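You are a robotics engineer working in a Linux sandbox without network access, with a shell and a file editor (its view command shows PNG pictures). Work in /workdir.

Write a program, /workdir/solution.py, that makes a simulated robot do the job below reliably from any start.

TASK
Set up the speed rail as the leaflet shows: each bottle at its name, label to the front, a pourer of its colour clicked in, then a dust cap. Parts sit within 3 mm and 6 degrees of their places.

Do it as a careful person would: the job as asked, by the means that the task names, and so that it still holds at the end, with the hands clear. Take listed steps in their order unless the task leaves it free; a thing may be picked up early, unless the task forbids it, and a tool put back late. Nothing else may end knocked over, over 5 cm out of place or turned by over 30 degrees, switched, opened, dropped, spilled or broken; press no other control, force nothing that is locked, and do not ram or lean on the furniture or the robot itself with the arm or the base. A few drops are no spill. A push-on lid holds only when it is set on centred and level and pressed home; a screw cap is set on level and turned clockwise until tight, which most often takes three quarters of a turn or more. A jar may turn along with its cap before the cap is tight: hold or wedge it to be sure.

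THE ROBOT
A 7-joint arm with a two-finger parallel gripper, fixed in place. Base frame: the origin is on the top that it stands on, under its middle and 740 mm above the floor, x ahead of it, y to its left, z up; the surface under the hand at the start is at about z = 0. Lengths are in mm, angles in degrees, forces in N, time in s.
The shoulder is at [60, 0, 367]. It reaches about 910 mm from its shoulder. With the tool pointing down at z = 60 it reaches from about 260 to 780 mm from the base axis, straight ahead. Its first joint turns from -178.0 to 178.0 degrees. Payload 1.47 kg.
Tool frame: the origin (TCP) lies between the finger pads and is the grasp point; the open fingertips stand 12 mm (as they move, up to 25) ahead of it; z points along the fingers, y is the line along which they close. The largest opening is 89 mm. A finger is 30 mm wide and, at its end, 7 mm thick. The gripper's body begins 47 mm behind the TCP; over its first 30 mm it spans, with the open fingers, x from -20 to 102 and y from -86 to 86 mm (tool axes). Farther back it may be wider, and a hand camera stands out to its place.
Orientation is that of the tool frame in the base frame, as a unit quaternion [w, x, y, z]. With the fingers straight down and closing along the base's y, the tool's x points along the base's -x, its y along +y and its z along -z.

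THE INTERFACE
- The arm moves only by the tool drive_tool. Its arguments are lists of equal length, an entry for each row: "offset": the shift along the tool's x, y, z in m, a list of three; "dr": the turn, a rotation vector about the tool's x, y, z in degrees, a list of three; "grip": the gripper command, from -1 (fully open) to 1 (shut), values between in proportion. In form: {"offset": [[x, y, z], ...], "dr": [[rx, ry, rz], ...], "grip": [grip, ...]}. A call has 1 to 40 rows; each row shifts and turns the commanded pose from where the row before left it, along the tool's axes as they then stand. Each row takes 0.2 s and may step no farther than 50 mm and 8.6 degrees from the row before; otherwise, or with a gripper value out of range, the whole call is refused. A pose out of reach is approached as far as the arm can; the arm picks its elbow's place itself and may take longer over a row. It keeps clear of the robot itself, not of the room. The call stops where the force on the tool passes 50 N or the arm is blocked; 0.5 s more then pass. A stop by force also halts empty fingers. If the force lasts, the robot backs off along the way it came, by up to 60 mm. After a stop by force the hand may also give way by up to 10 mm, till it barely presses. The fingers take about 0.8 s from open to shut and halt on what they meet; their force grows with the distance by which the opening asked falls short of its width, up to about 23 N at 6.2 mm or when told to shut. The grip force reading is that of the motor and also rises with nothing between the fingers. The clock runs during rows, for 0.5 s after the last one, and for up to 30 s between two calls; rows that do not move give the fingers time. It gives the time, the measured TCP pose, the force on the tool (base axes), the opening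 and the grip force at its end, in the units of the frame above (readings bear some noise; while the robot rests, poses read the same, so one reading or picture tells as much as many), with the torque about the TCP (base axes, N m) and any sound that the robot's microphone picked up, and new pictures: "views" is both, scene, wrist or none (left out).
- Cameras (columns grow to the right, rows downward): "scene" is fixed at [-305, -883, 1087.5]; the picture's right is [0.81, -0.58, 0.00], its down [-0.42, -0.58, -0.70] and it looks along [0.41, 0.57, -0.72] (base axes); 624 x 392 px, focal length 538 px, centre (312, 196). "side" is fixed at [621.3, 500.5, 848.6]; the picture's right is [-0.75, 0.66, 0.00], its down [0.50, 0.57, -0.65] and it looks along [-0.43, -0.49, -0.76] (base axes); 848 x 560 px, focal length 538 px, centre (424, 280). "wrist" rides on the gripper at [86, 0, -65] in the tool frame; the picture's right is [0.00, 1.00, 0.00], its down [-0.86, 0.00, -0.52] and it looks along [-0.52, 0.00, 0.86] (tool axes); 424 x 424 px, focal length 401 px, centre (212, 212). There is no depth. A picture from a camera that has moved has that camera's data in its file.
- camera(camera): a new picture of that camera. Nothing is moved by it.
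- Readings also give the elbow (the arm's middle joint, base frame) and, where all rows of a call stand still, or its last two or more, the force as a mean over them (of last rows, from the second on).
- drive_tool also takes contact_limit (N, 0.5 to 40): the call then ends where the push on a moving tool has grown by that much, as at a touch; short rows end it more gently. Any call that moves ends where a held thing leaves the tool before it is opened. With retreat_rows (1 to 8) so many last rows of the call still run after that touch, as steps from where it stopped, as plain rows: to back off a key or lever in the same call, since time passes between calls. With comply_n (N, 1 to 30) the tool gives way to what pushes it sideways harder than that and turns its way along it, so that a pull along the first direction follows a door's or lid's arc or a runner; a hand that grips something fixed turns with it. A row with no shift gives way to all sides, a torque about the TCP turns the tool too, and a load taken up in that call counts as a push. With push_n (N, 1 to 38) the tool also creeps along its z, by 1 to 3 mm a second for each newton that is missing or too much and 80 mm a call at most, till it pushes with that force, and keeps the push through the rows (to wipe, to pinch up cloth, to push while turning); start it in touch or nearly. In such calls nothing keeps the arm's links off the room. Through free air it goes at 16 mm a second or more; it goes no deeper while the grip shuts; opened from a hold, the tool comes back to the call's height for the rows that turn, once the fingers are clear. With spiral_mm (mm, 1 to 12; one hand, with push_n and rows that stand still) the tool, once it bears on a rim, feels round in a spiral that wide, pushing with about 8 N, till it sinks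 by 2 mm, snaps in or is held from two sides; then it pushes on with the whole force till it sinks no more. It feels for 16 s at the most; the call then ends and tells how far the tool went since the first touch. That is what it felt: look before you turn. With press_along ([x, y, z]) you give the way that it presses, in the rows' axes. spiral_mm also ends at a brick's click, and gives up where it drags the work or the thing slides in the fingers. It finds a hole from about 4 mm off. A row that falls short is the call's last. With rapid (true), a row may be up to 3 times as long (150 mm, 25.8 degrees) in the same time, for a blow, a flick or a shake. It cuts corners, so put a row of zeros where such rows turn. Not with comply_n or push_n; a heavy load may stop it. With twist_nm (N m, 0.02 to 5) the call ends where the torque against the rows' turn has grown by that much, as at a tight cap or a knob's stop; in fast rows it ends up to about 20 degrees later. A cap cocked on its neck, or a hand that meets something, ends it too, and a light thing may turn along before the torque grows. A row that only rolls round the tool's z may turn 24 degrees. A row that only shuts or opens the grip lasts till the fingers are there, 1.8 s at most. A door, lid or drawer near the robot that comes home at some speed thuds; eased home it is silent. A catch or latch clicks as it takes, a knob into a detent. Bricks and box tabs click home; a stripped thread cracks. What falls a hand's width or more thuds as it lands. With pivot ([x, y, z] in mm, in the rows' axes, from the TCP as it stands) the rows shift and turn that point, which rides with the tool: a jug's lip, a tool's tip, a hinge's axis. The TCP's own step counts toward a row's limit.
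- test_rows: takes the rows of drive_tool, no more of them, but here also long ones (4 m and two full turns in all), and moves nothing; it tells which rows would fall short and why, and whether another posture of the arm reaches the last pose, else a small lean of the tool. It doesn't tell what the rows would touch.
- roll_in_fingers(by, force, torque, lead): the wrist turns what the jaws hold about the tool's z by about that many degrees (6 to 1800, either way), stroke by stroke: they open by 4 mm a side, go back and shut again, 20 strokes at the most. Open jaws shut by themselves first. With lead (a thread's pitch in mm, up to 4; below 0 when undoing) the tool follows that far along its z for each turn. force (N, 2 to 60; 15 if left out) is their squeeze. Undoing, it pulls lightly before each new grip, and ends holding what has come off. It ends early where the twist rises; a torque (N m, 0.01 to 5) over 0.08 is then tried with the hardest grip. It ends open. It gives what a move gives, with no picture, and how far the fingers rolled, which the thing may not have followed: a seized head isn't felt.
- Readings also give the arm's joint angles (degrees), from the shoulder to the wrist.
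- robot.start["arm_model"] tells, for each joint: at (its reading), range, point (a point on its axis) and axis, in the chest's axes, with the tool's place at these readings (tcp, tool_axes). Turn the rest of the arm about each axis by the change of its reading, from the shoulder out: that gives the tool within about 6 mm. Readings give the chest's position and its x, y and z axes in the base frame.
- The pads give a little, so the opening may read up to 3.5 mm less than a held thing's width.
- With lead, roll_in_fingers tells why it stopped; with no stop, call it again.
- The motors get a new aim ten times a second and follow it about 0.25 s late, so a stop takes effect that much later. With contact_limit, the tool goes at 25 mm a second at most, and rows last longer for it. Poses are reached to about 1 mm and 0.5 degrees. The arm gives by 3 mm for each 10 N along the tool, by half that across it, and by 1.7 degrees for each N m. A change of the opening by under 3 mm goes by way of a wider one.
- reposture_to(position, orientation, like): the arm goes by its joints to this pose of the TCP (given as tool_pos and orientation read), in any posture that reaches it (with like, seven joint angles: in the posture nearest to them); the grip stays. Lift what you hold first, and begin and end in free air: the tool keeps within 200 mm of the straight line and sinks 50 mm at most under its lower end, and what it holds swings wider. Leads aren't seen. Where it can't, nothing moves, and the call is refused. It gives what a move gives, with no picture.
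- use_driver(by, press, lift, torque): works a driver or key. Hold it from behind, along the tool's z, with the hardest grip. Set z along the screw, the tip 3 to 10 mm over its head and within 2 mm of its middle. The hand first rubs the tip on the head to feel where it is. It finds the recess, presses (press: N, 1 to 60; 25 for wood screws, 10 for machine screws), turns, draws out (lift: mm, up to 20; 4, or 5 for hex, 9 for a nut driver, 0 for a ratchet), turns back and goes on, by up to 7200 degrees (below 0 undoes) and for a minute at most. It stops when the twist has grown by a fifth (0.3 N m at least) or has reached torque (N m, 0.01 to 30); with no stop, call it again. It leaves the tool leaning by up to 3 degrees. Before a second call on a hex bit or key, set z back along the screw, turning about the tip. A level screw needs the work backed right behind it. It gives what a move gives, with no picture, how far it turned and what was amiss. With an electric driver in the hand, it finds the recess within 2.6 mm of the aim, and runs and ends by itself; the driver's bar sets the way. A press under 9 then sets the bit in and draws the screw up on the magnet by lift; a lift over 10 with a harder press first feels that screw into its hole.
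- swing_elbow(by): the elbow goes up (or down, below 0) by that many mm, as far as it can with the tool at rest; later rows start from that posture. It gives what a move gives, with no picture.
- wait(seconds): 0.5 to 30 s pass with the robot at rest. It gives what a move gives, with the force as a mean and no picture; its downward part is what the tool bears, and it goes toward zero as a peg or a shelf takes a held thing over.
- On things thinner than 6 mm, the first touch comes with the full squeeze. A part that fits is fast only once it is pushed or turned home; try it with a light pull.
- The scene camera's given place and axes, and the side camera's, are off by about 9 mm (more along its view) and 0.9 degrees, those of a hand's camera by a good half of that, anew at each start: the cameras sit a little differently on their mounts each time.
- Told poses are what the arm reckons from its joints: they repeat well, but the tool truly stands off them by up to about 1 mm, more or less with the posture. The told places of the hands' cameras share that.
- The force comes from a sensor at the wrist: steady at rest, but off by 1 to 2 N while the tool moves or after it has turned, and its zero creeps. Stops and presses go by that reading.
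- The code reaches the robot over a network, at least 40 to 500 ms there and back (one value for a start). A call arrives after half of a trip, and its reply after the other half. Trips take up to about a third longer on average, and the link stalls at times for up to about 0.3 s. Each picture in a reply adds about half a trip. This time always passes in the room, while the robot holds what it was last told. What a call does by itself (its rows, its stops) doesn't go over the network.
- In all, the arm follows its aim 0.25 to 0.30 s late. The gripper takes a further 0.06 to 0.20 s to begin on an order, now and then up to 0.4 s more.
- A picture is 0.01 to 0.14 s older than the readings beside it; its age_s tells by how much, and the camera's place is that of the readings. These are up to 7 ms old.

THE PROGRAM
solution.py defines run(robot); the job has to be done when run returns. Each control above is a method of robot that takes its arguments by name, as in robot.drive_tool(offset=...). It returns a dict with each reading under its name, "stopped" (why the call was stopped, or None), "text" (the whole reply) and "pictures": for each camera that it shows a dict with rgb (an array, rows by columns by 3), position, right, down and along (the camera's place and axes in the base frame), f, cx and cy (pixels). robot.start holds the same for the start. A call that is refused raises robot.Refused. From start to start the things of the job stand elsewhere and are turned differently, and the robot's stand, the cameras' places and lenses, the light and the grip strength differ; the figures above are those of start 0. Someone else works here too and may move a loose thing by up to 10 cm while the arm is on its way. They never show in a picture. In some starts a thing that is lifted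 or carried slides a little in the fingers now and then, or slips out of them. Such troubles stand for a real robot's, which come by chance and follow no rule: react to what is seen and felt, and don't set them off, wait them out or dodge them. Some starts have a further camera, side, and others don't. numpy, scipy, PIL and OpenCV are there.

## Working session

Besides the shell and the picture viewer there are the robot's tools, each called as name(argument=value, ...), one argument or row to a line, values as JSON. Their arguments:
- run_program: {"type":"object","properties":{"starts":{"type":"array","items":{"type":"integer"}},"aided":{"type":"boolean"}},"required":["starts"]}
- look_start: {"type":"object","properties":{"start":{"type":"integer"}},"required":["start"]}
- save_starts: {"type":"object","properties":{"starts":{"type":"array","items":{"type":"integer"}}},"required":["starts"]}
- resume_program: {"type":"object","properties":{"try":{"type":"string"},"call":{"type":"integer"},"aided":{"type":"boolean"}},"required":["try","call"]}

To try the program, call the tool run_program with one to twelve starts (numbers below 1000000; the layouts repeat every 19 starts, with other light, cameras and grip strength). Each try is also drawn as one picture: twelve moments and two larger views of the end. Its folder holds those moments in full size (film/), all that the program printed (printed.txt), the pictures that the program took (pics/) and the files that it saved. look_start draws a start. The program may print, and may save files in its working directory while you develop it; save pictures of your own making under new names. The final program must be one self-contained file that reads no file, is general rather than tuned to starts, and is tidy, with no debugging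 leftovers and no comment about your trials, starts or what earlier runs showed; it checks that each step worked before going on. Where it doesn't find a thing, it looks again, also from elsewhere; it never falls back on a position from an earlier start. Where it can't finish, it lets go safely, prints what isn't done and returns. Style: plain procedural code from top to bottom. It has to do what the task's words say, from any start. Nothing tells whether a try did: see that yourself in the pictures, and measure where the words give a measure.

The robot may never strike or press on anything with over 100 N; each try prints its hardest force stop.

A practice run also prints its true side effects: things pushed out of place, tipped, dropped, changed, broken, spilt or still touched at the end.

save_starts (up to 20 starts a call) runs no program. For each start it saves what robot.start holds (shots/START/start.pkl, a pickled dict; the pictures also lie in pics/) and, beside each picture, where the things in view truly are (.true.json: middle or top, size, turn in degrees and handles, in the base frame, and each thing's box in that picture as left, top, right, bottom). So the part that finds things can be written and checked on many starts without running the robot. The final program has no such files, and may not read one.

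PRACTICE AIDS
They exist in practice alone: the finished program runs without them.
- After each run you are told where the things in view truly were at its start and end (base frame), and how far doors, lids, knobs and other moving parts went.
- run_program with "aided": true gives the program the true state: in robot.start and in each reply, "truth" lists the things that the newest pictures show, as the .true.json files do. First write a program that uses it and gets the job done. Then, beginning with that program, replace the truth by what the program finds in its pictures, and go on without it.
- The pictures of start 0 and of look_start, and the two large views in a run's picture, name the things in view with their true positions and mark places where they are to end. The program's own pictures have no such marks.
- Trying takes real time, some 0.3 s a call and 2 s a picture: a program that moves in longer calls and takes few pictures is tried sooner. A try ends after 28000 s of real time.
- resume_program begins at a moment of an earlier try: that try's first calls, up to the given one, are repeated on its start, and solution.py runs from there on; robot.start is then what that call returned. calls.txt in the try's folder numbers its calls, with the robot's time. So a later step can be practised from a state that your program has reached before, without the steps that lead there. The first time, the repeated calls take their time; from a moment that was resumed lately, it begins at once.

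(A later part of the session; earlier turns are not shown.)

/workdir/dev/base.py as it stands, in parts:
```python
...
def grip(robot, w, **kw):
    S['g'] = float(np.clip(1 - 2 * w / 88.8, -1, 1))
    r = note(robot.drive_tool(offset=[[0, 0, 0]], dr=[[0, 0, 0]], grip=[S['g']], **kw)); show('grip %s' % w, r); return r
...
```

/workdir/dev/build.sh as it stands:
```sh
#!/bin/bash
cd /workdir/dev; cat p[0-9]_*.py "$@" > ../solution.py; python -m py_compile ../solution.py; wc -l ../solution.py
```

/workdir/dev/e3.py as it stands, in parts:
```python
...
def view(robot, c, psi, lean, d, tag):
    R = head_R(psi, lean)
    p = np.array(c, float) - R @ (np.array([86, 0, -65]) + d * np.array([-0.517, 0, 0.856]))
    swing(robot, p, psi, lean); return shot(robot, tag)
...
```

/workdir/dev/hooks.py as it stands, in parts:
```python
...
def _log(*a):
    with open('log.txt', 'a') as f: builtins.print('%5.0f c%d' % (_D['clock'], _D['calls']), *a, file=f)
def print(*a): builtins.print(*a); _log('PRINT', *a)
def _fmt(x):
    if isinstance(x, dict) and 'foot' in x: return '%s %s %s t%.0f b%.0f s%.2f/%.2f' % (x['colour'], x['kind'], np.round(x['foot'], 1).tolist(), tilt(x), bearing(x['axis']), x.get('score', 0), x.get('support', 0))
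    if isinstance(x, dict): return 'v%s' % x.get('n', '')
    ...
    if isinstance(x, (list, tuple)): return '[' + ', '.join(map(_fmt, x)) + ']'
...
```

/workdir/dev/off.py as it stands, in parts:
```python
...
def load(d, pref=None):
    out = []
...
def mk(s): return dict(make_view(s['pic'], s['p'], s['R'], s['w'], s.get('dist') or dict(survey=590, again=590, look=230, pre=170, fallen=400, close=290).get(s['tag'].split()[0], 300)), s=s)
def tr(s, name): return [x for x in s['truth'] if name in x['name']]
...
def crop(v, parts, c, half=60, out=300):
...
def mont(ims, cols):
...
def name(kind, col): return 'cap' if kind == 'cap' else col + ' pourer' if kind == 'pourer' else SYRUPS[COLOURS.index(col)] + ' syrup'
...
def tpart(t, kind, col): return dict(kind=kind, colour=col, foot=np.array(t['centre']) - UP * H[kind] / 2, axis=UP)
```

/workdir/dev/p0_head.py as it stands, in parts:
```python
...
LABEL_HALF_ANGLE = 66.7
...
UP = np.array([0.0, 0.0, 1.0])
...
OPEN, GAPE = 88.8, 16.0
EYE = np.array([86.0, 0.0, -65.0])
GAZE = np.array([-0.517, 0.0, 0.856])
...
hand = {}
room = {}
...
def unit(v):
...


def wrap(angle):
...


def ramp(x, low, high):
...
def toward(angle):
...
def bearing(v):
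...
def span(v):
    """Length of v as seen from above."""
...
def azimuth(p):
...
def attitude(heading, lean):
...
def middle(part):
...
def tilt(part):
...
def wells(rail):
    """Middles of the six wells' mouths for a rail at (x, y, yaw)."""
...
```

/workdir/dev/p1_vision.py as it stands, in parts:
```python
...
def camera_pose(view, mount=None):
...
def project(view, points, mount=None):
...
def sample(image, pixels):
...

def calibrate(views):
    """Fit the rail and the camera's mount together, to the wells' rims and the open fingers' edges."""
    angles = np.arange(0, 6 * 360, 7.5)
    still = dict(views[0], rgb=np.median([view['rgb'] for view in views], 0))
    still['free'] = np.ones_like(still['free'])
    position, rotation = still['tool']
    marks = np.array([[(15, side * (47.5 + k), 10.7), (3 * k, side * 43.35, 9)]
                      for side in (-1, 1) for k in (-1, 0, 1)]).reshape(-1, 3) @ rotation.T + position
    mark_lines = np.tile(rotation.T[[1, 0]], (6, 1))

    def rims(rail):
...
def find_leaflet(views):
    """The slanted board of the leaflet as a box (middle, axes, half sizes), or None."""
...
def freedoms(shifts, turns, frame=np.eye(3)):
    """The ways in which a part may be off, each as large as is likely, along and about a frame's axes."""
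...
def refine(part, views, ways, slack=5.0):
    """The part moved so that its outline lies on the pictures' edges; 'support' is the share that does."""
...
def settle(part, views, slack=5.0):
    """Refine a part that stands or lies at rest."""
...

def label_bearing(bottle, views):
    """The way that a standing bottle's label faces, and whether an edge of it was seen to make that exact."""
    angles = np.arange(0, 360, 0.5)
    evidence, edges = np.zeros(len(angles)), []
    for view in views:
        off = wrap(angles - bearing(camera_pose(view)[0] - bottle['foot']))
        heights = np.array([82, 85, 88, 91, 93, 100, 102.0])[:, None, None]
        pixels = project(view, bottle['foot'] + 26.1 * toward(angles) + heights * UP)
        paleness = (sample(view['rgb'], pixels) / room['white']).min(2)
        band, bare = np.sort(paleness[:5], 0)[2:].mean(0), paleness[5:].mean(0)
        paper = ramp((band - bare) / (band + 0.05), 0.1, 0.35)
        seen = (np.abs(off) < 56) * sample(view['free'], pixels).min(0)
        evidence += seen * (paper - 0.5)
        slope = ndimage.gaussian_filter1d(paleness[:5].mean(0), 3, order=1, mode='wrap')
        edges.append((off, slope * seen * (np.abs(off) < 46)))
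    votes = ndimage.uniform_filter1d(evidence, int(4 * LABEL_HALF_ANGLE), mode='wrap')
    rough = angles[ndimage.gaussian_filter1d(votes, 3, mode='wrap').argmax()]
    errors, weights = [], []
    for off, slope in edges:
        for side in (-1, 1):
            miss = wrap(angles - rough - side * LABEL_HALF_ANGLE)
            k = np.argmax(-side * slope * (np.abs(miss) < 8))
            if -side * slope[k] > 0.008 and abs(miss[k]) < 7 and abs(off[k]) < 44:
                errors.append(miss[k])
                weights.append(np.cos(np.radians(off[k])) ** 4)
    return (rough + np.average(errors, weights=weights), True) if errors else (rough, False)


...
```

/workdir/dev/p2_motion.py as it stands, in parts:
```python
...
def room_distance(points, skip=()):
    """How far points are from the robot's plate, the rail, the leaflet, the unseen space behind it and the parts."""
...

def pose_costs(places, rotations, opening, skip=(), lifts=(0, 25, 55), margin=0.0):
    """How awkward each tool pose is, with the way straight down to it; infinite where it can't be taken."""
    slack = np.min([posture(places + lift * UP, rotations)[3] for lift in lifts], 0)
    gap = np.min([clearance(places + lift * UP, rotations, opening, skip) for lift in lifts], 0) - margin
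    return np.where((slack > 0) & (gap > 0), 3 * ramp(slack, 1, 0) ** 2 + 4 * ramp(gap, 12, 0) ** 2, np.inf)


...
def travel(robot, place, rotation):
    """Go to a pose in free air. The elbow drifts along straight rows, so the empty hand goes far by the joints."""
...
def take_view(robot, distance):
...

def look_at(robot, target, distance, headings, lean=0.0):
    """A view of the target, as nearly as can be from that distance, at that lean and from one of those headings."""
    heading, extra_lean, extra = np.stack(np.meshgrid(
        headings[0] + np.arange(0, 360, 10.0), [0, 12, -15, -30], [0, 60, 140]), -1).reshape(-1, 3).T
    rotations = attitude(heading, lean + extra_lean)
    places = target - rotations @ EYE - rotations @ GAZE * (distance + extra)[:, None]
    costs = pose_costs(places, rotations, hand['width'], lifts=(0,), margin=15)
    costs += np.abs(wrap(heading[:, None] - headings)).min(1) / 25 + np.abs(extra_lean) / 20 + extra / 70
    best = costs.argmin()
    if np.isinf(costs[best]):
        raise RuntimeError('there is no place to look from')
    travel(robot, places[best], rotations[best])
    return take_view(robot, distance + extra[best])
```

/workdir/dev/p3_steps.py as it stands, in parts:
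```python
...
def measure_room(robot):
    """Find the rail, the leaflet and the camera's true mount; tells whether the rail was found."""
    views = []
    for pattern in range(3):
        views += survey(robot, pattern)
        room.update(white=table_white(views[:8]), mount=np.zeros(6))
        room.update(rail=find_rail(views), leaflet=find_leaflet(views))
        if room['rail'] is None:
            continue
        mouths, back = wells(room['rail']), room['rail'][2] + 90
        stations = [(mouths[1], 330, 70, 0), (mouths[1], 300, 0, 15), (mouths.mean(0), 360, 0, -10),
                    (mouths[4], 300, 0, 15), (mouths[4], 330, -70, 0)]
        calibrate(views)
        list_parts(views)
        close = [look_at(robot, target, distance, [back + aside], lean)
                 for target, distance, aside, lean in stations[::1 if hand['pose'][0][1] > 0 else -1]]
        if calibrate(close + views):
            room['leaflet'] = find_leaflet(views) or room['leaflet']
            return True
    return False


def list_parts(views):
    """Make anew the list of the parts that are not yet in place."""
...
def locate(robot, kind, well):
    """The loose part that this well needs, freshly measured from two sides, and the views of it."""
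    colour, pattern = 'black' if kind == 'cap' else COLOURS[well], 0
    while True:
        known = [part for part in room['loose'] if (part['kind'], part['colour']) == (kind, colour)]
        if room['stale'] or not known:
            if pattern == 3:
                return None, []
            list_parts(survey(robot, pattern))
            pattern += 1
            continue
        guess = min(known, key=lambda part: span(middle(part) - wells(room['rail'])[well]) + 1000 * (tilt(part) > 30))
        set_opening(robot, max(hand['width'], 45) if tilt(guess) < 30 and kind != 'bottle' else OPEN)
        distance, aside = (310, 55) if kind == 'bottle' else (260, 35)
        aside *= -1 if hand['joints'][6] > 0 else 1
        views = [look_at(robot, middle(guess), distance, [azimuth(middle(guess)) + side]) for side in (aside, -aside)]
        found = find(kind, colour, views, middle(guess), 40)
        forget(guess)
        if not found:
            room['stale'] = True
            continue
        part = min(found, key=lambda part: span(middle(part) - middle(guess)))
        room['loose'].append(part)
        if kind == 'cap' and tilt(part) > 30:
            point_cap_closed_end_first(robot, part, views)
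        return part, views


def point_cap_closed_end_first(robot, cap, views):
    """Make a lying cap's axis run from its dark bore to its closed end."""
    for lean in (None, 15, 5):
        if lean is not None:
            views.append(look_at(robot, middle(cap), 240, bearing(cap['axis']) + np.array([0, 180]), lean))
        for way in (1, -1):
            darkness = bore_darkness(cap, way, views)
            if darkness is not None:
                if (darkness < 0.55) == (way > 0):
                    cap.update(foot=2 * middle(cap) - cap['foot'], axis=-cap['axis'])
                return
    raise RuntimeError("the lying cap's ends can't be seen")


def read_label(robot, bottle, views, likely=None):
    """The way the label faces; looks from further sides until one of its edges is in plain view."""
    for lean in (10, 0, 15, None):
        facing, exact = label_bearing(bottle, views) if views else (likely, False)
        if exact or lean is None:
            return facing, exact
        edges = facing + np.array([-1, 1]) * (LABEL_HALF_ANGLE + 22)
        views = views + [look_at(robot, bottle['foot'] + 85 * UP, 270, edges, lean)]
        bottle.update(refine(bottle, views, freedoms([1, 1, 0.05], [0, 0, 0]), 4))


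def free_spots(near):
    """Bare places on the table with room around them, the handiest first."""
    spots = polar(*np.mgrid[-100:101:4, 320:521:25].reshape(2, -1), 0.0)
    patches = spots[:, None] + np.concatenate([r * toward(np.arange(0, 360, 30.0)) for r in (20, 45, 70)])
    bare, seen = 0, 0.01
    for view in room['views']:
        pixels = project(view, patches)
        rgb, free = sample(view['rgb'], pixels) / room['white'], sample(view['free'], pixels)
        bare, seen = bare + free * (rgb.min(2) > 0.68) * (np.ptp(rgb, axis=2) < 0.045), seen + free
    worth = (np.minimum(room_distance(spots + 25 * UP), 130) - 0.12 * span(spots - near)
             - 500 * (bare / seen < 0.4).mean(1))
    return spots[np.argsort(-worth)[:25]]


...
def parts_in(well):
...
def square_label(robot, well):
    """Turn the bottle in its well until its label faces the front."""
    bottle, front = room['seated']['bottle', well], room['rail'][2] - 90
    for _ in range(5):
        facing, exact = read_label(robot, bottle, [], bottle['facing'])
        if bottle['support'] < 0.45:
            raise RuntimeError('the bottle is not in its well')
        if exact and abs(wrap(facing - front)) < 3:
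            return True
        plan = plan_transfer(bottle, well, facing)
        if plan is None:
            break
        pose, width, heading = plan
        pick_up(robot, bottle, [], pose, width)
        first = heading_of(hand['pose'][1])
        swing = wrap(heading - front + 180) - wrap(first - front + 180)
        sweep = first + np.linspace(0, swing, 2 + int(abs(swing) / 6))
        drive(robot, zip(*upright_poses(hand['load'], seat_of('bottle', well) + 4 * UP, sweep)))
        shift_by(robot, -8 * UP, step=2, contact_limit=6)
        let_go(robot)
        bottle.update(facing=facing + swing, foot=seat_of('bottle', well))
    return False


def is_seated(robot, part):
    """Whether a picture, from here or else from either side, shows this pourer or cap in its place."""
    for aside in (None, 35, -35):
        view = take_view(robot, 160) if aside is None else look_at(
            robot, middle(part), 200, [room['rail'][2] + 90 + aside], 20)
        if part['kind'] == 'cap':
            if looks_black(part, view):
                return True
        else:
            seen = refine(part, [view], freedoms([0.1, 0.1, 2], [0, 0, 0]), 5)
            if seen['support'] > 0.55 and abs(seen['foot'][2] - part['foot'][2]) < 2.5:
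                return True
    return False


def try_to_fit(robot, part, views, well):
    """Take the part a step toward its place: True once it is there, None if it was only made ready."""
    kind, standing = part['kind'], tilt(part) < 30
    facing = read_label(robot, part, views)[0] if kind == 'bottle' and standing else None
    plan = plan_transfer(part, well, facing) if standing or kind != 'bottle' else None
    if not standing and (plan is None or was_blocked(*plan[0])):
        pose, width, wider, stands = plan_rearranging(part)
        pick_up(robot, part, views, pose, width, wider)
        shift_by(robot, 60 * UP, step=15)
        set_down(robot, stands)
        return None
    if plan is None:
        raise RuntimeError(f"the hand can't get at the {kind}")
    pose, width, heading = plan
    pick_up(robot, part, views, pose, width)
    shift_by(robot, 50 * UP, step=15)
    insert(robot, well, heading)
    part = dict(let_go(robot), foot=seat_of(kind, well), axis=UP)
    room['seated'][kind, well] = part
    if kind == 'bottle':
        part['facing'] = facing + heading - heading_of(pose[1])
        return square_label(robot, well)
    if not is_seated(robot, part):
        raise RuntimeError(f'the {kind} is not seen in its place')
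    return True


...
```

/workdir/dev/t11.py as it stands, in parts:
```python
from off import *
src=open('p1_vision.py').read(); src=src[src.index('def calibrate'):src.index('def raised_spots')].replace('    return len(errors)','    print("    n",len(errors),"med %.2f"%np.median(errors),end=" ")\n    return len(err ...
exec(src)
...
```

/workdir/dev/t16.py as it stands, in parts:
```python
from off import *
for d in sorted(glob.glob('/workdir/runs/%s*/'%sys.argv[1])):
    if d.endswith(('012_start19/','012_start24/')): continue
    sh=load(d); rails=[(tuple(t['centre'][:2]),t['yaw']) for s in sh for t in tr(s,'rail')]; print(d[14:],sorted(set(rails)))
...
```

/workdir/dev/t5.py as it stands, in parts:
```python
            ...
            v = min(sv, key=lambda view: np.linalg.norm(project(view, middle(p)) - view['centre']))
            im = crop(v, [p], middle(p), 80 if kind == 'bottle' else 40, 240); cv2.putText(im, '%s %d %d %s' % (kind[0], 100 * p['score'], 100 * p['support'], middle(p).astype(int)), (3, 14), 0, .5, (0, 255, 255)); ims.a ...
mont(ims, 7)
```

View /workdir/tmp/m.png

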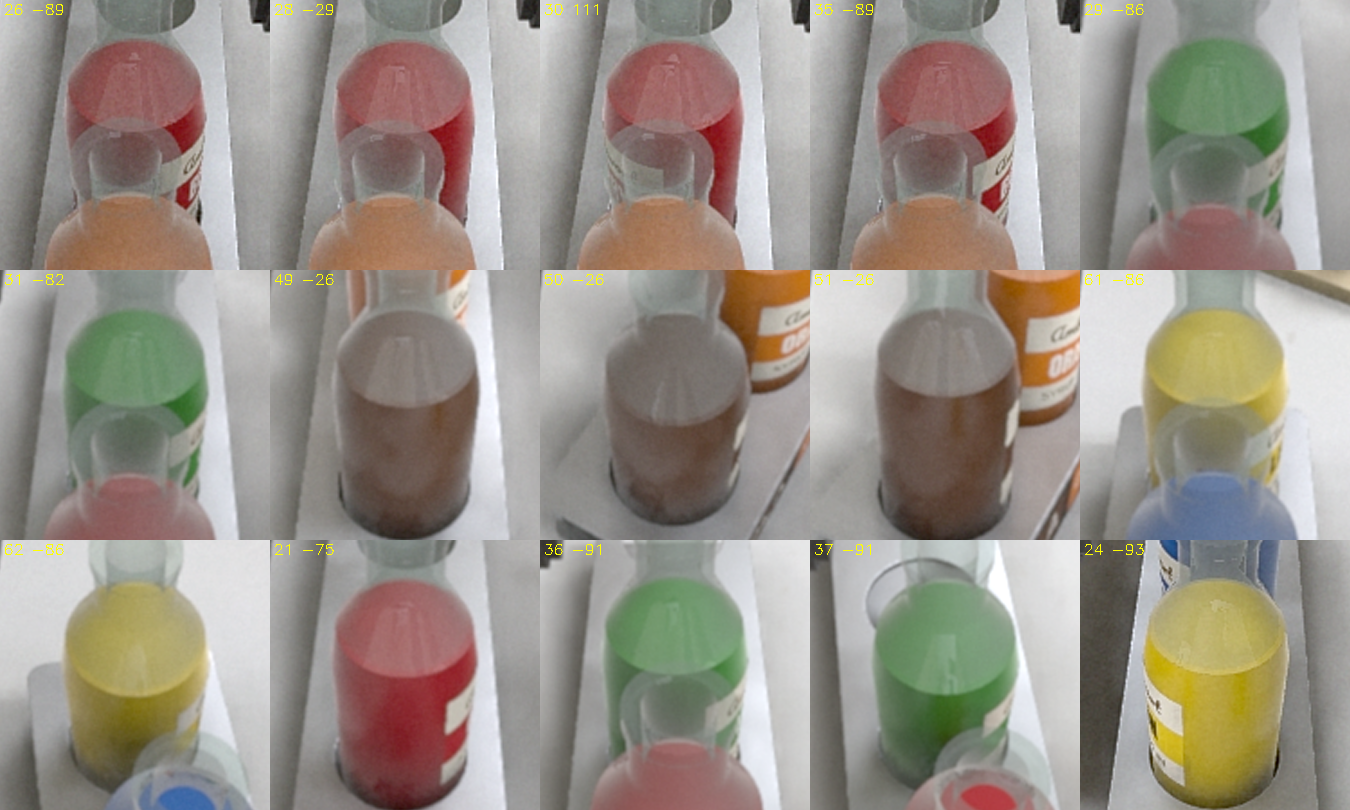

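```bash
cd /workdir/dev; python - <<'E'
s=open('p1_vision.py').read()
s=s.replace("""        off = wrap(angles - bearing(camera_pose(view)[0] - bottle['foot']))
        heights = np.array([82, 85, 88, 91, 93, 100, 102.0])[:, None, None]
        pixels = project(view, bottle['foot'] + 26.1 * toward(angles) + heights * UP)
""","""        eye, pixels = camera_pose(view)[0], project(view, rings)
        off = wrap(angles - bearing(eye - bottle['foot']))
""")
s=s.replace("""    evidence, edges = np.zeros(len(angles)), []
""","""    rings = bottle['foot'] + 26.1 * toward(angles) + np.array([82, 85, 88, 91, 93, 100, 102])[:, None, None] * UP
    evidence, edges = np.zeros(len(angles)), []
""")
s=s.replace("""        seen = (np.abs(off) < 56) * sample(view['free'], pixels).min(0)
""","""        seen = (np.abs(off) < 56) * sample(view['free'], pixels).min(0) * (sight_gap(rings[1], eye, [bottle]) > 1)
""")
s=s.replace("""        edges.append((off, slope * seen * (np.abs(off) < 46)))
""","""        edges.append((off, slope * seen, ndimage.minimum_filter1d(seen, 49, mode='wrap') > 0.9))
""")
s=s.replace("for off, slope in edges:","for off, slope, plain in edges:").replace("abs(miss[k]) < 7 and abs(off[k]) < 44:","abs(miss[k]) < 7 and plain[k]:")
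open('p1_vision.py','w').write(s)
s=open('p2_motion.py').read()
s=s.replace('''def pose_costs(''','''def sight_gap(points, eyes, skip):
    """How widely the lines of sight from the eyes to the points pass the things in the room."""
    way = points[:, None] + unit(eyes - points)[:, None] * np.arange(14, 220, 6.0)[:, None]
    return room_distance(way, skip).min(1)


def pose_costs(''')
a=s.index('def look_at')
s=s[:a]+'''def look_at(robot, targets, distance, headings, lean=0.0, skip=()):
    """A clear view from one of the headings onto its target, as nearly as can be at that distance and lean."""
    heading, extra_lean, extra = np.stack(np.meshgrid(
        headings[0] + np.arange(0, 360, 10.0), [0, 12, -10, -20, -30], [0, 60, 140]), -1).reshape(-1, 3).T
    aside = np.abs(wrap(heading[:, None] - headings))
    targets = np.broadcast_to(targets, (len(headings), 3))[aside.argmin(1)]
    rotations = attitude(heading, lean + extra_lean)
    eyes = targets - rotations @ GAZE * (distance + extra)[:, None]
    places = eyes - rotations @ EYE
    costs = pose_costs(places, rotations, hand['width'], lifts=(0,), margin=15)
    costs += aside.min(1) / 25 + np.abs(extra_lean) / 20 + extra / 70 + 5 * ramp(sight_gap(targets, eyes, skip), 9, -1)
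    best = costs.argmin()
    if np.isinf(costs[best]):
        raise RuntimeError('there is no place to look from')
    travel(robot, places[best], rotations[best])
    return take_view(robot, distance + extra[best])


'''
open('p2_motion.py','w').write(s)
E
cat > t18.py <<'E'
from off import *
E=[]; ims=[]
for d in sorted(glob.glob('/workdir/runs/%s*/'%sys.argv[1])):
    if d.endswith(('012_start19/','012_start24/')): continue
    sh=load(d); out=[]
    for s in sh[13:]:
        if s['tag']!='look_at': continue
        room.update(s['room']); v=mk(s)
        for p in room['loose']+list(room['seated'].values()):
            if p['kind']=='bottle' and tilt(p)<5 and np.abs(project(v,p['foot']+70*UP)-212).max()<60:
                t=tr(s,name('bottle',p['colour']))
                if not t: continue
                p.update(settle(p,[v],12) if not any(p is q for q in room['seated'].values()) else refine(p,[v],freedoms([1,1,.05],[0,0,0]),4))
                if span(p['foot']-t[0]['centre'])>2: p['foot']=tpart(t[0],'bottle',0)['foot']
                L,ex=label_bearing(p,[v]); e=wrap(L-t[0]['yaw']+90); out.append('%d:'%s['n']+('%.1f'%e if ex else '(%d)'%e))
                if ex: E.append(e)
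                if ex and abs(e)>2.7: im=crop(v,[p],p['foot']+85*UP,75,270); cv2.putText(im,'%s %d %d'%(d[-5:],s['n'],e),(3,14),0,.5,(0,255,255)); ims.append(im)
    if len(sys.argv)>2: print(d[14:],*out)
E=np.array(E); print(len(E),E.mean(),E.std(),np.sort(np.abs(E))[-10:])
if ims: mont(ims[:15],5)
E
python t18.py '01[12]' v
```

```text
011_start0/ 14:-0.7 15:(-48) 19:-0.3 21:-0.3 22:0.7 23:(-57) 26:(-90) 28:(119) 30:(-21) 32:(-68) 33:0.7 35:(-91) 36:(2) 37:0.7 38:(-109) 41:(-93) 41:0.7 42:(56) 43:(8) 44:0.2 47:(76) 47:-0.7 48:(13) 49:(-43) 50:0.2 53:(-88) 55:(-91) 73:(-82) 74:0.2 77:(-90) 78:(3)
011_start1/ 14:(-103) 15:(0) 16:0.7 19:0.2 20:(5) 21:0.7 24:(-17) 24:(10) 25:-1.2 26:(-135) 26:(11) 28:(-14) 28:(19) 29:-1.2 31:(-14) 31:(8) 32:-0.7 33:0.3 34:(-92) 37:(-71) 37:1.2 38:(-114) 39:0.3 42:(-71) 42:1.7 43:(-60) 44:0.3 47:(-68) 47:1.7 48:(-48) 49:(-101) 50:(-10) 53:(-67) 53:1.2
012_start21/ 14:-0.3 15:(134) 18:-1.7 19:-1.7 20:(-12) 23:(-93) 23:-0.8 24:(-43) 25:(34) 26:(-104) 29:(-94) 29:-0.3 30:0.2 31:(94) 34:(-93) 34:-0.8 35:(105) 36:0.3 39:(-94) 39:0.2 40:-1.3 41:(-103) 44:(-93) 44:0.2
012_start22/ 14:(-2) 15:(3) 16:0.2 19:0.2 20:(-16) 21:(5) 22:0.2 25:(-140) 25:(55) 26:(-84) 27:0.3 28:(58) 31:(-93) 31:-0.3 32:(-17) 33:(-58) 34:1.2 35:(0) 38:(-93) 38:-0.3 39:(101) 40:-0.2 43:(-93) 43:0.2 44:(-59) 45:(-104) 46:(-96) 47:(-99) 48:(-78) 51:(-93) 51:(-54) 52:(-13) 53:0.2 55:(-93) 55:0.2
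012_start30/ 14:-0.2 15:(62) 18:0.7 19:(-61) 20:-0.2 23:(-90) 24:0.2 25:(-59) 28:(-93) 28:0.2 29:0.2 30:(126) 33:(-82) 35:(-91) 36:(-45) 37:-0.2 40:(-92) 40:1.7 41:0.2 42:(-95) 45:(-92) 45:1.2
012_start31/ 14:-1.2 15:(-82) 18:0.7 19:0.7 20:(-40) 23:(-179) 24:(2) 25:1.2 26:(48) 29:1.7 30:(36) 31:0.3 34:-0.7 35:(-20) 36:-0.3 39:(-69) 40:(8) 41:(-18) 42:(-64) 43:1.7 46:(-92) 47:(6)
012_start32/ 14:(-54) 15:(-7) 16:(-10) 17:(-18) 18:(-10) 21:(-9) 22:0.2 24:-0.3 25:(-89) 26:0.3 29:(-93) 31:(-98) 32:(-95) 33:-0.7 36:(-72) 36:1.2 37:(-30) 38:-0.2 41:(-26) 41:-1.2 42:(-110) 43:(-62) 44:(-60) 45:(-89) 46:(-21) 49:(-71) 49:(-31) 50:-0.3 50:(-19) 51:(-2) 51:(-6) 53:(-72) 53:-0.3 55:(-93) 55:0.7 56:(-6) 57:(136) 58:-0.3 61:(-93) 62:(-26) 64:(-115) 65:0.7 67:(-93) 68:(-15) 69:(-24) 71:(-118) 72:0.7 73:(-129) 73:0.3 75:(-92) 76:0.7
012_start35/ 14:0.3 15:(-37) 18:0.2 19:(-37) 20:0.8 23:(-69) 24:-0.8 25:(34) 28:(-68) 28:1.2 30:(-68) 30:0.7 31:(60) 32:(10) 33:-0.2 36:(-65) 37:(-29) 39:(-95) 40:-1.7 42:(-68) 43:(4) 44:(54) 45:0.8 48:(-67) 52:1.7 53:0.3 56:(-66)
91 0.16703296703298254 0.7872688839376935 [1.3 1.7 1.7 1.7 1.7 1.7 1.7 1.7 1.7 1.7]
```

```bash
cd /workdir/dev; python - <<'E'
s=open('p1_vision.py').read()
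s=s.replace("def label_bearing(bottle, views):","def label_bearing(bottle, views):")
s=s.replace("""    rough = angles[ndimage.gaussian_filter1d(votes, 3, mode='wrap').argmax()]
""","""    votes = ndimage.gaussian_filter1d(votes, 3, mode='wrap') + 0.1 * ndimage.gaussian_filter1d(votes, 100, mode='wrap')
    if 'facing' in bottle:
        votes += 0.02 * np.cos(np.radians(angles - bottle['facing']))
    rough = angles[votes.argmax()]
""")
open('p1_vision.py','w').write(s)
s=open('p3_steps.py').read()
a=s.index('def read_label'); b=s.index('def free_spots')
s=s[:a]+'''def read_label(robot, bottle, views):
    """Note the way the label faces, looking from further sides; tells whether an edge of it came into plain view."""
    for lean in (10, 0, -8, 15, None):
        bottle['facing'], exact = label_bearing(bottle, views)
        if exact or lean is None:
            return exact
        edges = bottle['facing'] + np.array([-1, 1]) * LABEL_HALF_ANGLE
        spots = bottle['foot'] + 26 * toward(edges) + 85 * UP
        views = views + [look_at(robot, spots, 250, edges + [-8, 8], lean, [bottle])]
        bottle.update(refine(bottle, views, freedoms([1, 1, 0.05], [0, 0, 0]), 4))


'''+s[b:]
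s=s.replace("""        facing, exact = read_label(robot, bottle, [], bottle['facing'])
""","""        exact, facing = read_label(robot, bottle, []), bottle['facing']
""")
s=s.replace("""    facing = read_label(robot, part, views)[0] if kind == 'bottle' and standing else None
""","""    if kind == 'bottle' and standing:
        read_label(robot, part, views)
    facing = part.get('facing')
""")
s=s.replace("views = [look_at(robot, middle(guess), distance, [azimuth(middle(guess)) + side]) for side in (aside, -aside)]",
 "views = [look_at(robot, middle(guess), distance, [azimuth(middle(guess)) + side], skip=[guess])\n                 for side in (aside, -aside)]")
s=s.replace("bearing(cap['axis']) + np.array([0, 180]), lean))","bearing(cap['axis']) + np.array([0, 180]), lean, [cap]))")
s=s.replace("robot, middle(part), 200, [room['rail'][2] + 90 + aside], 20)","robot, middle(part), 200, [room['rail'][2] + 90 + aside], 20, parts_in(well))")
s=s.replace("def is_seated(robot, part):","def is_seated(robot, part, well):").replace("is_seated(robot, part):","is_seated(robot, part, well):")
s=s.replace("""        mouths, back = wells(room['rail']), room['rail'][2] + 90
""","""        list_parts(views)
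        mouths, back = wells(room['rail']), room['rail'][2] + 90
""").replace("""        calibrate(views)
        list_parts(views)
""","").replace("        if room['rail'] is None:\n            continue","        if room['rail'] is None or not calibrate(views):\n            continue")
s=s.replace("""            room['leaflet'] = find_leaflet(views) or room['leaflet']
""","""            room['leaflet'] = find_leaflet(views) or room['leaflet']
            list_parts(views)
""")
open('p3_steps.py','w').write(s)
E
python t18.py '01[12]'
cat > drop.py <<'E'


# ==== dev only: let the load go at random moments of a carry, to practise the recovery
_drive = drive
_R = {}
def drive(robot, poses, step=45.0, **options):
    poses = list(poses)
    rng = _R.setdefault('rng', np.random.default_rng(int(robot.start['pictures']['wrist']['rgb'].sum())))
    import sys
    who = sys._getframe(1).f_code.co_name
    if hand['load'] and who == 'travel' and rng.random() < dict(bottle=0.2, pourer=0.25, cap=0.25)[hand['load']['kind']] and _R.get('n', 0) < 4:
        k = int(rng.integers(1, len(poses) + 1)); _R['n'] = _R.get('n', 0) + 1
        class Proxy:
            def drive_tool(self, offset, dr, grip, **o):
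                g = float(1 - 2 * (hand['width'] + 9) / OPEN)
                return robot.drive_tool(offset=offset, dr=dr, grip=(grip[:-2] + [g, g])[-len(grip):], **o)
        kind, hand['load'] = hand['load']['kind'], None
        _drive(Proxy(), poses[:k], step)
        hand['grip'] = 0.123; room['stale'] = True
        _log('INJECT', kind, _fmt(hand['pose'][0]))
        raise RuntimeError(f'the {kind} slipped out of the fingers')
    return _drive(robot, poses, step, **options)
E
./build.sh hooks.py
```

```text
92 0.14673913043479744 0.8065561635686509 [1.7 1.7 1.7 1.7 1.7 1.7 1.7 1.7 1.7 1.7]
1310 ../solution.py
```

run_program(
  starts=[19,24,21,32,35,0,43,48],
  aided=true,
)

```text
start 19: the program ran to its end; ended at 1298 s after 690 calls; force stops 0; side effects: none; picture: runs/013_start19/film.png
truly, at the start (base frame, mm): speed rail middle [253.0, -99.0, 21.0], turned -88.0 degrees; cola syrup bottle middle [287.0, 180.0, 78.0], turned -76.0 degrees; dust cap middle [246.0, -575.0, 33.0], turned 161.0 degrees; orange syrup bottle middle [69.0, -249.0, 78.0], turned -124.0 degrees; dust cap middle [279.0, 296.0, 33.0], turned -170.0 degrees; berry syrup bottle middle [422.0, 179.0, 78.0], turned -112.0 degrees; dust cap middle [325.0, 289.0, 33.0], turned -79.0 degrees; lime syrup bottle middle [288.0, -379.0, 78.0], turned -60.0 degrees; dust cap middle [291.0, -550.0, 33.0], turned -82.0 degrees; tonic syrup bottle middle [385.0, -367.0, 78.0], turned -89.0 degrees; dust cap middle [350.0, -542.0, 33.0], turned -82.0 degrees; lemon syrup bottle middle [120.0, 336.0, 24.0], turned 175.0 degrees; dust cap middle [384.0, 300.0, 33.0], turned -79.0 degrees; brown pourer middle [224.0, -505.0, 37.0], turned -172.0 degrees; orange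 pourer middle [374.0, 352.0, 37.0], turned -169.0 degrees; red pourer middle [256.0, 329.0, 37.0], turned -169.0 degrees
truly, at the end (base frame, mm): speed rail middle [253.0, -99.0, 21.0], turned -88.0 degrees; cola syrup bottle middle [245.0, 81.0, 84.0], turned -89.0 degrees; dust cap middle [246.0, -575.0, 33.0], turned 161.0 degrees; orange syrup bottle middle [249.0, 9.0, 84.0], turned -89.0 degrees; dust cap middle [250.0, 10.0, 195.0], turned 168.0 degrees; berry syrup bottle middle [251.0, -64.0, 84.0], turned -89.0 degrees; dust cap middle [251.0, -64.0, 195.0], turned -125.0 degrees; lime syrup bottle middle [255.0, -134.0, 84.0], turned -87.0 degrees; dust cap middle [255.0, -134.0, 195.0], turned 28.0 degrees; tonic syrup bottle middle [258.0, -207.0, 84.0], turned -87.0 degrees; dust cap middle [259.0, -207.0, 195.0], turned -56.0 degrees; lemon syrup bottle middle [259.0, -278.0, 84.0], turned -87.0 degrees; dust cap middle [246.0, 82.0, 195.0], turned -118.0 degrees; brown pourer middle [245.0, 81.0, 175.0], turned 149.0 degrees; orange pourer middle [249.0, 9.0, 175.0], turned 127.0 degrees; red pourer middle [251.0, -64.0, 175.0], turned 74.0 degrees
tonic bottle: the bottle slipped out of the fingers
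cola pourer: the pourer slipped out of the fingers
cola pourer: the pourer is no longer where it was
lemon pourer: the pourer slipped out of the fingers
lemon pourer: the pourer does not go in
No pourer for lemon is to be seen.
Not done: lemon pourer, lemon cap

start 24: the program ran to its end; ended at 753 s after 439 calls; force stops 0; side effects: none; picture: runs/013_start24/film.png
truly, at the start (base frame, mm): speed rail middle [266.0, 95.0, 21.0], turned -93.0 degrees; cola syrup bottle middle [289.0, 385.0, 78.0], turned -70.0 degrees; dust cap middle [224.0, -363.0, 33.0], turned -86.0 degrees; orange syrup bottle middle [130.0, -198.0, 78.0], turned -78.0 degrees; dust cap middle [289.0, 475.0, 33.0], turned 123.0 degrees; berry syrup bottle middle [443.0, 381.0, 78.0], turned -99.0 degrees; dust cap middle [365.0, 476.0, 33.0], turned -101.0 degrees; lime syrup bottle middle [287.0, -180.0, 78.0], turned -59.0 degrees; dust cap middle [283.0, -359.0, 33.0], turned -86.0 degrees; tonic syrup bottle middle [388.0, -175.0, 78.0], turned 149.0 degrees; dust cap middle [343.0, -355.0, 33.0], turned -86.0 degrees; lemon syrup bottle middle [72.0, 365.0, 78.0], turned -156.0 degrees; dust cap middle [424.0, 464.0, 33.0], turned -101.0 degrees; brown pourer middle [220.0, -310.0, 37.0], turned -176.0 degrees; orange pourer middle [434.0, 517.0, 37.0], turned 169.0 degrees; red pourer middle [316.0, 539.0, 37.0], turned 169.0 degrees
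truly, at the end (base frame, mm): speed rail middle [266.0, 95.0, 21.0], turned -93.0 degrees; cola syrup bottle middle [274.0, 275.0, 84.0], turned -93.0 degrees; dust cap middle [256.0, -85.0, 195.0], turned -24.0 degrees; orange syrup bottle middle [271.0, 202.0, 84.0], turned -90.0 degrees; dust cap middle [261.0, 59.0, 195.0], turned 55.0 degrees; berry syrup bottle middle [268.0, 132.0, 84.0], turned -94.0 degrees; dust cap middle [268.0, 133.0, 195.0], turned -163.0 degrees; lime syrup bottle middle [263.0, 59.0, 84.0], turned -92.0 degrees; dust cap middle [259.0, -11.0, 195.0], turned -30.0 degrees; tonic syrup bottle middle [260.0, -11.0, 84.0], turned -93.0 degrees; dust cap middle [274.0, 275.0, 195.0], turned -36.0 degrees; lemon syrup bottle middle [257.0, -84.0, 84.0], turned -91.0 degrees; dust cap middle [270.0, 203.0, 195.0], turned -158.0 degrees; brown pourer middle [274.0, 275.0, 175.0], turned -120.0 degrees; orange pourer middle [271.0, 202.0, 175.0], turned 53.0 degrees; red pourer middle [268.0, 132.0, 175.0], turned 100.0 degrees
The speed rail is set up.

start 21: the program ran to its end; ended at 744 s after 454 calls; force stops 0; side effects: none; picture: runs/013_start21/film.png
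truly, at the start (base frame, mm): speed rail middle [242.0, 99.0, 21.0], turned -106.0 degrees; cola syrup bottle middle [291.0, 372.0, 78.0], turned -73.0 degrees; dust cap middle [151.0, -332.0, 33.0], turned -105.0 degrees; orange syrup bottle middle [166.0, -182.0, 78.0], turned -111.0 degrees; dust cap middle [278.0, 475.0, 33.0], turned -85.0 degrees; berry syrup bottle middle [433.0, 370.0, 78.0], turned -106.0 degrees; dust cap middle [322.0, 488.0, 33.0], turned -42.0 degrees; lime syrup bottle middle [283.0, -182.0, 78.0], turned -97.0 degrees; dust cap middle [209.0, -347.0, 33.0], turned -105.0 degrees; tonic syrup bottle middle [426.0, -163.0, 78.0], turned -96.0 degrees; dust cap middle [255.0, -379.0, 33.0], turned 134.0 degrees; lemon syrup bottle middle [188.0, 370.0, 78.0], turned -94.0 degrees; dust cap middle [398.0, 485.0, 33.0], turned -85.0 degrees; brown pourer middle [165.0, -280.0, 37.0], turned 165.0 degrees; orange pourer middle [394.0, 538.0, 37.0], turned -175.0 degrees; red pourer middle [274.0, 528.0, 37.0], turned -175.0 degrees
truly, at the end (base frame, mm): speed rail middle [242.0, 99.0, 21.0], turned -106.0 degrees; cola syrup bottle middle [293.0, 272.0, 84.0], turned -105.0 degrees; orange syrup bottle middle [272.0, 202.0, 84.0], turned -105.0 degrees; dust cap middle [231.0, 65.0, 195.0], turned -150.0 degrees; berry syrup bottle middle [251.0, 133.0, 84.0], turned -106.0 degrees; dust cap middle [251.0, 133.0, 195.0], turned -119.0 degrees; lime syrup bottle middle [231.0, 64.0, 84.0], turned -105.0 degrees; dust cap middle [211.0, -4.0, 195.0], turned -55.0 degrees; tonic syrup bottle middle [210.0, -4.0, 84.0], turned -105.0 degrees; dust cap middle [293.0, 272.0, 195.0], turned 178.0 degrees; lemon syrup bottle middle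 [189.0, -74.0, 84.0], turned -106.0 degrees; dust cap middle [272.0, 202.0, 195.0], turned -156.0 degrees; brown pourer middle [293.0, 272.0, 175.0], turned -139.0 degrees; orange pourer middle [272.0, 202.0, 175.0], turned 48.0 degrees; red pourer middle [251.0, 133.0, 175.0], turned 102.0 degrees; green pourer middle [231.0, 64.0, 175.0], turned -158.0 degrees
The speed rail is set up.

start 32: the program ran to its end; ended at 768 s after 473 calls; force stops 0; side effects: none; picture: runs/013_start32/film.png
truly, at the start (base frame, mm): speed rail middle [258.0, -5.0, 21.0], turned -86.0 degrees; cola syrup bottle middle [287.0, 280.0, 78.0], turned -76.0 degrees; dust cap middle [183.0, -426.0, 33.0], turned -117.0 degrees; orange syrup bottle middle [132.0, -238.0, 78.0], turned -117.0 degrees; dust cap middle [234.0, 402.0, 33.0], turned -106.0 degrees; berry syrup bottle middle [396.0, 266.0, 78.0], turned -105.0 degrees; dust cap middle [271.0, 385.0, 33.0], turned -167.0 degrees; lime syrup bottle middle [287.0, -280.0, 78.0], turned -59.0 degrees; dust cap middle [232.0, -465.0, 33.0], turned -74.0 degrees; tonic syrup bottle middle [387.0, -254.0, 78.0], turned -95.0 degrees; dust cap middle [290.0, -480.0, 33.0], turned -117.0 degrees; lemon syrup bottle middle [118.0, 282.0, 78.0], turned -120.0 degrees; dust cap middle [349.0, 368.0, 33.0], turned -106.0 degrees; brown pourer middle [207.0, -379.0, 37.0], turned 153.0 degrees; orange pourer middle [364.0, 419.0, 37.0], turned 164.0 degrees; red pourer middle [249.0, 453.0, 37.0], turned 164.0 degrees
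truly, at the end (base frame, mm): speed rail middle [258.0, -5.0, 21.0], turned -86.0 degrees; cola syrup bottle middle [248.0, 175.0, 84.0], turned -86.0 degrees; dust cap middle [261.0, -41.0, 195.0], turned -41.0 degrees; orange syrup bottle middle [251.0, 102.0, 84.0], turned -86.0 degrees; dust cap middle [252.0, 103.0, 195.0], turned -168.0 degrees; berry syrup bottle middle [256.0, 31.0, 84.0], turned -86.0 degrees; dust cap middle [256.0, 31.0, 195.0], turned 66.0 degrees; lime syrup bottle middle [261.0, -41.0, 84.0], turned -86.0 degrees; dust cap middle [268.0, -113.0, 195.0], turned 1.0 degrees; tonic syrup bottle middle [267.0, -113.0, 84.0], turned -86.0 degrees; dust cap middle [249.0, 175.0, 195.0], turned -47.0 degrees; lemon syrup bottle middle [271.0, -185.0, 84.0], turned -87.0 degrees; dust cap middle [272.0, -184.0, 195.0], turned -157.0 degrees; brown pourer middle [248.0, 175.0, 175.0], turned -124.0 degrees; orange pourer middle [251.0, 102.0, 175.0], turned 113.0 degrees; red pourer middle [256.0, 31.0, 175.0], turned 72.0 degrees
The speed rail is set up.

start 35: the program ran to its end; ended at 858 s after 463 calls; force stops 0; side effects: none; picture: runs/013_start35/film.png
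truly, at the start (base frame, mm): speed rail middle [262.0, -102.0, 21.0], turned -90.0 degrees; cola syrup bottle middle [289.0, 185.0, 78.0], turned -71.0 degrees; dust cap middle [263.0, -517.0, 33.0], turned -103.0 degrees; orange syrup bottle middle [68.0, -330.0, 78.0], turned -139.0 degrees; dust cap middle [198.0, 260.0, 33.0], turned -91.0 degrees; berry syrup bottle middle [374.0, 149.0, 78.0], turned -51.0 degrees; dust cap middle [240.0, 265.0, 33.0], turned -133.0 degrees; lime syrup bottle middle [367.0, -281.0, 78.0], turned -61.0 degrees; dust cap middle [307.0, -517.0, 33.0], turned 96.0 degrees; tonic syrup bottle middle [397.0, -384.0, 78.0], turned -68.0 degrees; dust cap middle [380.0, -544.0, 33.0], turned -103.0 degrees; lemon syrup bottle middle [-35.0, 429.0, 24.0], turned 155.0 degrees; dust cap middle [322.0, 268.0, 33.0], turned -33.0 degrees; brown pourer middle [275.0, -466.0, 37.0], turned 167.0 degrees; orange pourer middle [319.0, 310.0, 37.0], turned 179.0 degrees; red pourer middle [199.0, 313.0, 37.0], turned 179.0 degrees
truly, at the end (base frame, mm): speed rail middle [262.0, -102.0, 21.0], turned -90.0 degrees; cola syrup bottle middle [263.0, 77.0, 84.0], turned -89.0 degrees; dust cap middle [263.0, -139.0, 195.0], turned -67.0 degrees; orange syrup bottle middle [263.0, 6.0, 84.0], turned -90.0 degrees; dust cap middle [263.0, -66.0, 195.0], turned -152.0 degrees; berry syrup bottle middle [262.0, -65.0, 84.0], turned -89.0 degrees; dust cap middle [263.0, 5.0, 195.0], turned -151.0 degrees; lime syrup bottle middle [262.0, -138.0, 84.0], turned -92.0 degrees; dust cap middle [263.0, -211.0, 195.0], turned 146.0 degrees; tonic syrup bottle middle [262.0, -211.0, 84.0], turned -92.0 degrees; dust cap middle [261.0, -283.0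, 195.0], turned 10.0 degrees; lemon syrup bottle middle [261.0, -282.0, 84.0], turned -88.0 degrees; dust cap middle [264.0, 77.0, 195.0], turned -81.0 degrees; brown pourer middle [263.0, 77.0, 175.0], turned -133.0 degrees; orange pourer middle [263.0, 6.0, 175.0], turned 101.0 degrees; red pourer middle [262.0, -65.0, 175.0], turned 130.0 degrees
The speed rail is set up.

start 0: the program ran to its end; ended at 816 s after 476 calls; force stops 0; side effects: none; picture: runs/013_start0/film.png
truly, at the start (base frame, mm): speed rail middle [253.0, -99.0, 21.0], turned -88.0 degrees; cola syrup bottle middle [287.0, 180.0, 78.0], turned -76.0 degrees; dust cap middle [246.0, -575.0, 33.0], turned 161.0 degrees; orange syrup bottle middle [69.0, -249.0, 78.0], turned -124.0 degrees; dust cap middle [279.0, 296.0, 33.0], turned -170.0 degrees; berry syrup bottle middle [422.0, 179.0, 78.0], turned -112.0 degrees; dust cap middle [325.0, 289.0, 33.0], turned -79.0 degrees; lime syrup bottle middle [288.0, -379.0, 78.0], turned -60.0 degrees; dust cap middle [291.0, -550.0, 33.0], turned -82.0 degrees; tonic syrup bottle middle [385.0, -367.0, 78.0], turned -89.0 degrees; dust cap middle [350.0, -542.0, 33.0], turned -82.0 degrees; lemon syrup bottle middle [120.0, 336.0, 24.0], turned 175.0 degrees; dust cap middle [384.0, 300.0, 33.0], turned -79.0 degrees; brown pourer middle [224.0, -505.0, 37.0], turned -172.0 degrees; orange pourer middle [374.0, 352.0, 37.0], turned -169.0 degrees; red pourer middle [256.0, 329.0, 37.0], turned -169.0 degrees
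truly, at the end (base frame, mm): speed rail middle [253.0, -99.0, 21.0], turned -88.0 degrees; cola syrup bottle middle [245.0, 82.0, 84.0], turned -89.0 degrees; dust cap middle [261.0, -279.0, 195.0], turned -142.0 degrees; orange syrup bottle middle [249.0, 7.0, 84.0], turned -88.0 degrees; dust cap middle [249.0, 7.0, 195.0], turned 168.0 degrees; berry syrup bottle middle [251.0, -63.0, 84.0], turned -91.0 degrees; dust cap middle [252.0, -64.0, 195.0], turned -124.0 degrees; lime syrup bottle middle [255.0, -135.0, 84.0], turned -87.0 degrees; dust cap middle [254.0, -134.0, 195.0], turned 22.0 degrees; tonic syrup bottle middle [258.0, -207.0, 84.0], turned -88.0 degrees; dust cap middle [258.0, -207.0, 195.0], turned -58.0 degrees; lemon syrup bottle middle [262.0, -279.0, 84.0], turned -89.0 degrees; dust cap middle [245.0, 82.0, 195.0], turned -118.0 degrees; brown pourer middle [245.0, 82.0, 175.0], turned -74.0 degrees; orange pourer middle [249.0, 7.0, 175.0], turned 133.0 degrees; red pourer middle [251.0, -63.0, 175.0], turned 73.0 degrees
The speed rail is set up.

start 43: the program ran to its end; ended at 847 s after 455 calls; force stops 0; side effects: none; picture: runs/013_start43/film.png
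truly, at the start (base frame, mm): speed rail middle [266.0, 95.0, 21.0], turned -93.0 degrees; cola syrup bottle middle [289.0, 385.0, 78.0], turned -70.0 degrees; dust cap middle [224.0, -363.0, 33.0], turned -86.0 degrees; orange syrup bottle middle [130.0, -198.0, 78.0], turned -78.0 degrees; dust cap middle [289.0, 475.0, 33.0], turned 123.0 degrees; berry syrup bottle middle [443.0, 381.0, 78.0], turned -99.0 degrees; dust cap middle [365.0, 476.0, 33.0], turned -101.0 degrees; lime syrup bottle middle [287.0, -180.0, 78.0], turned -59.0 degrees; dust cap middle [283.0, -359.0, 33.0], turned -86.0 degrees; tonic syrup bottle middle [388.0, -175.0, 78.0], turned 149.0 degrees; dust cap middle [343.0, -355.0, 33.0], turned -86.0 degrees; lemon syrup bottle middle [72.0, 365.0, 78.0], turned -156.0 degrees; dust cap middle [424.0, 464.0, 33.0], turned -101.0 degrees; brown pourer middle [220.0, -310.0, 37.0], turned -176.0 degrees; orange pourer middle [434.0, 517.0, 37.0], turned 169.0 degrees; red pourer middle [316.0, 539.0, 37.0], turned 169.0 degrees
truly, at the end (base frame, mm): speed rail middle [266.0, 95.0, 21.0], turned -93.0 degrees; cola syrup bottle middle [273.0, 276.0, 84.0], turned -93.0 degrees; dust cap middle [257.0, -83.0, 195.0], turned -24.0 degrees; orange syrup bottle middle [271.0, 203.0, 84.0], turned -94.0 degrees; dust cap middle [264.0, 59.0, 195.0], turned 55.0 degrees; berry syrup bottle middle [268.0, 132.0, 84.0], turned -94.0 degrees; dust cap middle [267.0, 132.0, 195.0], turned -164.0 degrees; lime syrup bottle middle [264.0, 59.0, 84.0], turned -92.0 degrees; dust cap middle [260.0, -12.0, 195.0], turned -29.0 degrees; tonic syrup bottle middle [261.0, -13.0, 84.0], turned -92.0 degrees; dust cap middle [273.0, 276.0, 195.0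], turned -36.0 degrees; lemon syrup bottle middle [257.0, -83.0, 84.0], turned -93.0 degrees; dust cap middle [271.0, 203.0, 195.0], turned -157.0 degrees; brown pourer middle [273.0, 276.0, 175.0], turned -119.0 degrees; orange pourer middle [271.0, 203.0, 175.0], turned 53.0 degrees; red pourer middle [268.0, 132.0, 175.0], turned 100.0 degrees
The speed rail is set up.

start 48: the program ran to its end; ended at 802 s after 444 calls; force stops 0; side effects: none; picture: runs/013_start48/film.png
truly, at the start (base frame, mm): speed rail middle [236.0, 45.0, 21.0], turned -93.0 degrees; cola syrup bottle middle [285.0, 318.0, 78.0], turned -86.0 degrees; dust cap middle [171.0, -395.0, 33.0], turned 18.0 degrees; orange syrup bottle middle [129.0, -185.0, 78.0], turned -91.0 degrees; dust cap middle [138.0, 405.0, 33.0], turned -95.0 degrees; berry syrup bottle middle [375.0, 265.0, 78.0], turned -102.0 degrees; dust cap middle [197.0, 400.0, 33.0], turned -95.0 degrees; lime syrup bottle middle [287.0, -230.0, 78.0], turned -59.0 degrees; dust cap middle [235.0, -386.0, 33.0], turned -69.0 degrees; tonic syrup bottle middle [435.0, -220.0, 78.0], turned -123.0 degrees; dust cap middle [291.0, -365.0, 33.0], turned -69.0 degrees; lemon syrup bottle middle [119.0, 288.0, 78.0], turned -157.0 degrees; dust cap middle [245.0, 378.0, 33.0], turned -154.0 degrees; brown pourer middle [160.0, -358.0, 37.0], turned -159.0 degrees; orange pourer middle [262.0, 448.0, 37.0], turned 175.0 degrees; red pourer middle [142.0, 458.0, 37.0], turned 175.0 degrees
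truly, at the end (base frame, mm): speed rail middle [236.0, 45.0, 21.0], turned -93.0 degrees; cola syrup bottle middle [247.0, 226.0, 84.0], turned -93.0 degrees; dust cap middle [247.0, 226.0, 195.0], turned 87.0 degrees; orange syrup bottle middle [242.0, 152.0, 84.0], turned -93.0 degrees; dust cap middle [242.0, 152.0, 195.0], turned -176.0 degrees; berry syrup bottle middle [239.0, 81.0, 84.0], turned -94.0 degrees; dust cap middle [239.0, 81.0, 195.0], turned -170.0 degrees; lime syrup bottle middle [233.0, 10.0, 84.0], turned -93.0 degrees; dust cap middle [225.0, -136.0, 195.0], turned -7.0 degrees; tonic syrup bottle middle [231.0, -62.0, 84.0], turned -93.0 degrees; dust cap middle [232.0, -63.0, 195.0], turned -12.0 degrees; lemon syrup bottle middle [225.0, -135.0, 84.0], turned -94.0 degrees; dust cap middle [233.0, 10.0, 195.0], turned 142.0 degrees; brown pourer middle [247.0, 226.0, 175.0], turned -91.0 degrees; orange pourer middle [242.0, 152.0, 175.0], turned 106.0 degrees; red pourer middle [239.0, 81.0, 175.0], turned 70.0 degrees
The speed rail is set up.
```

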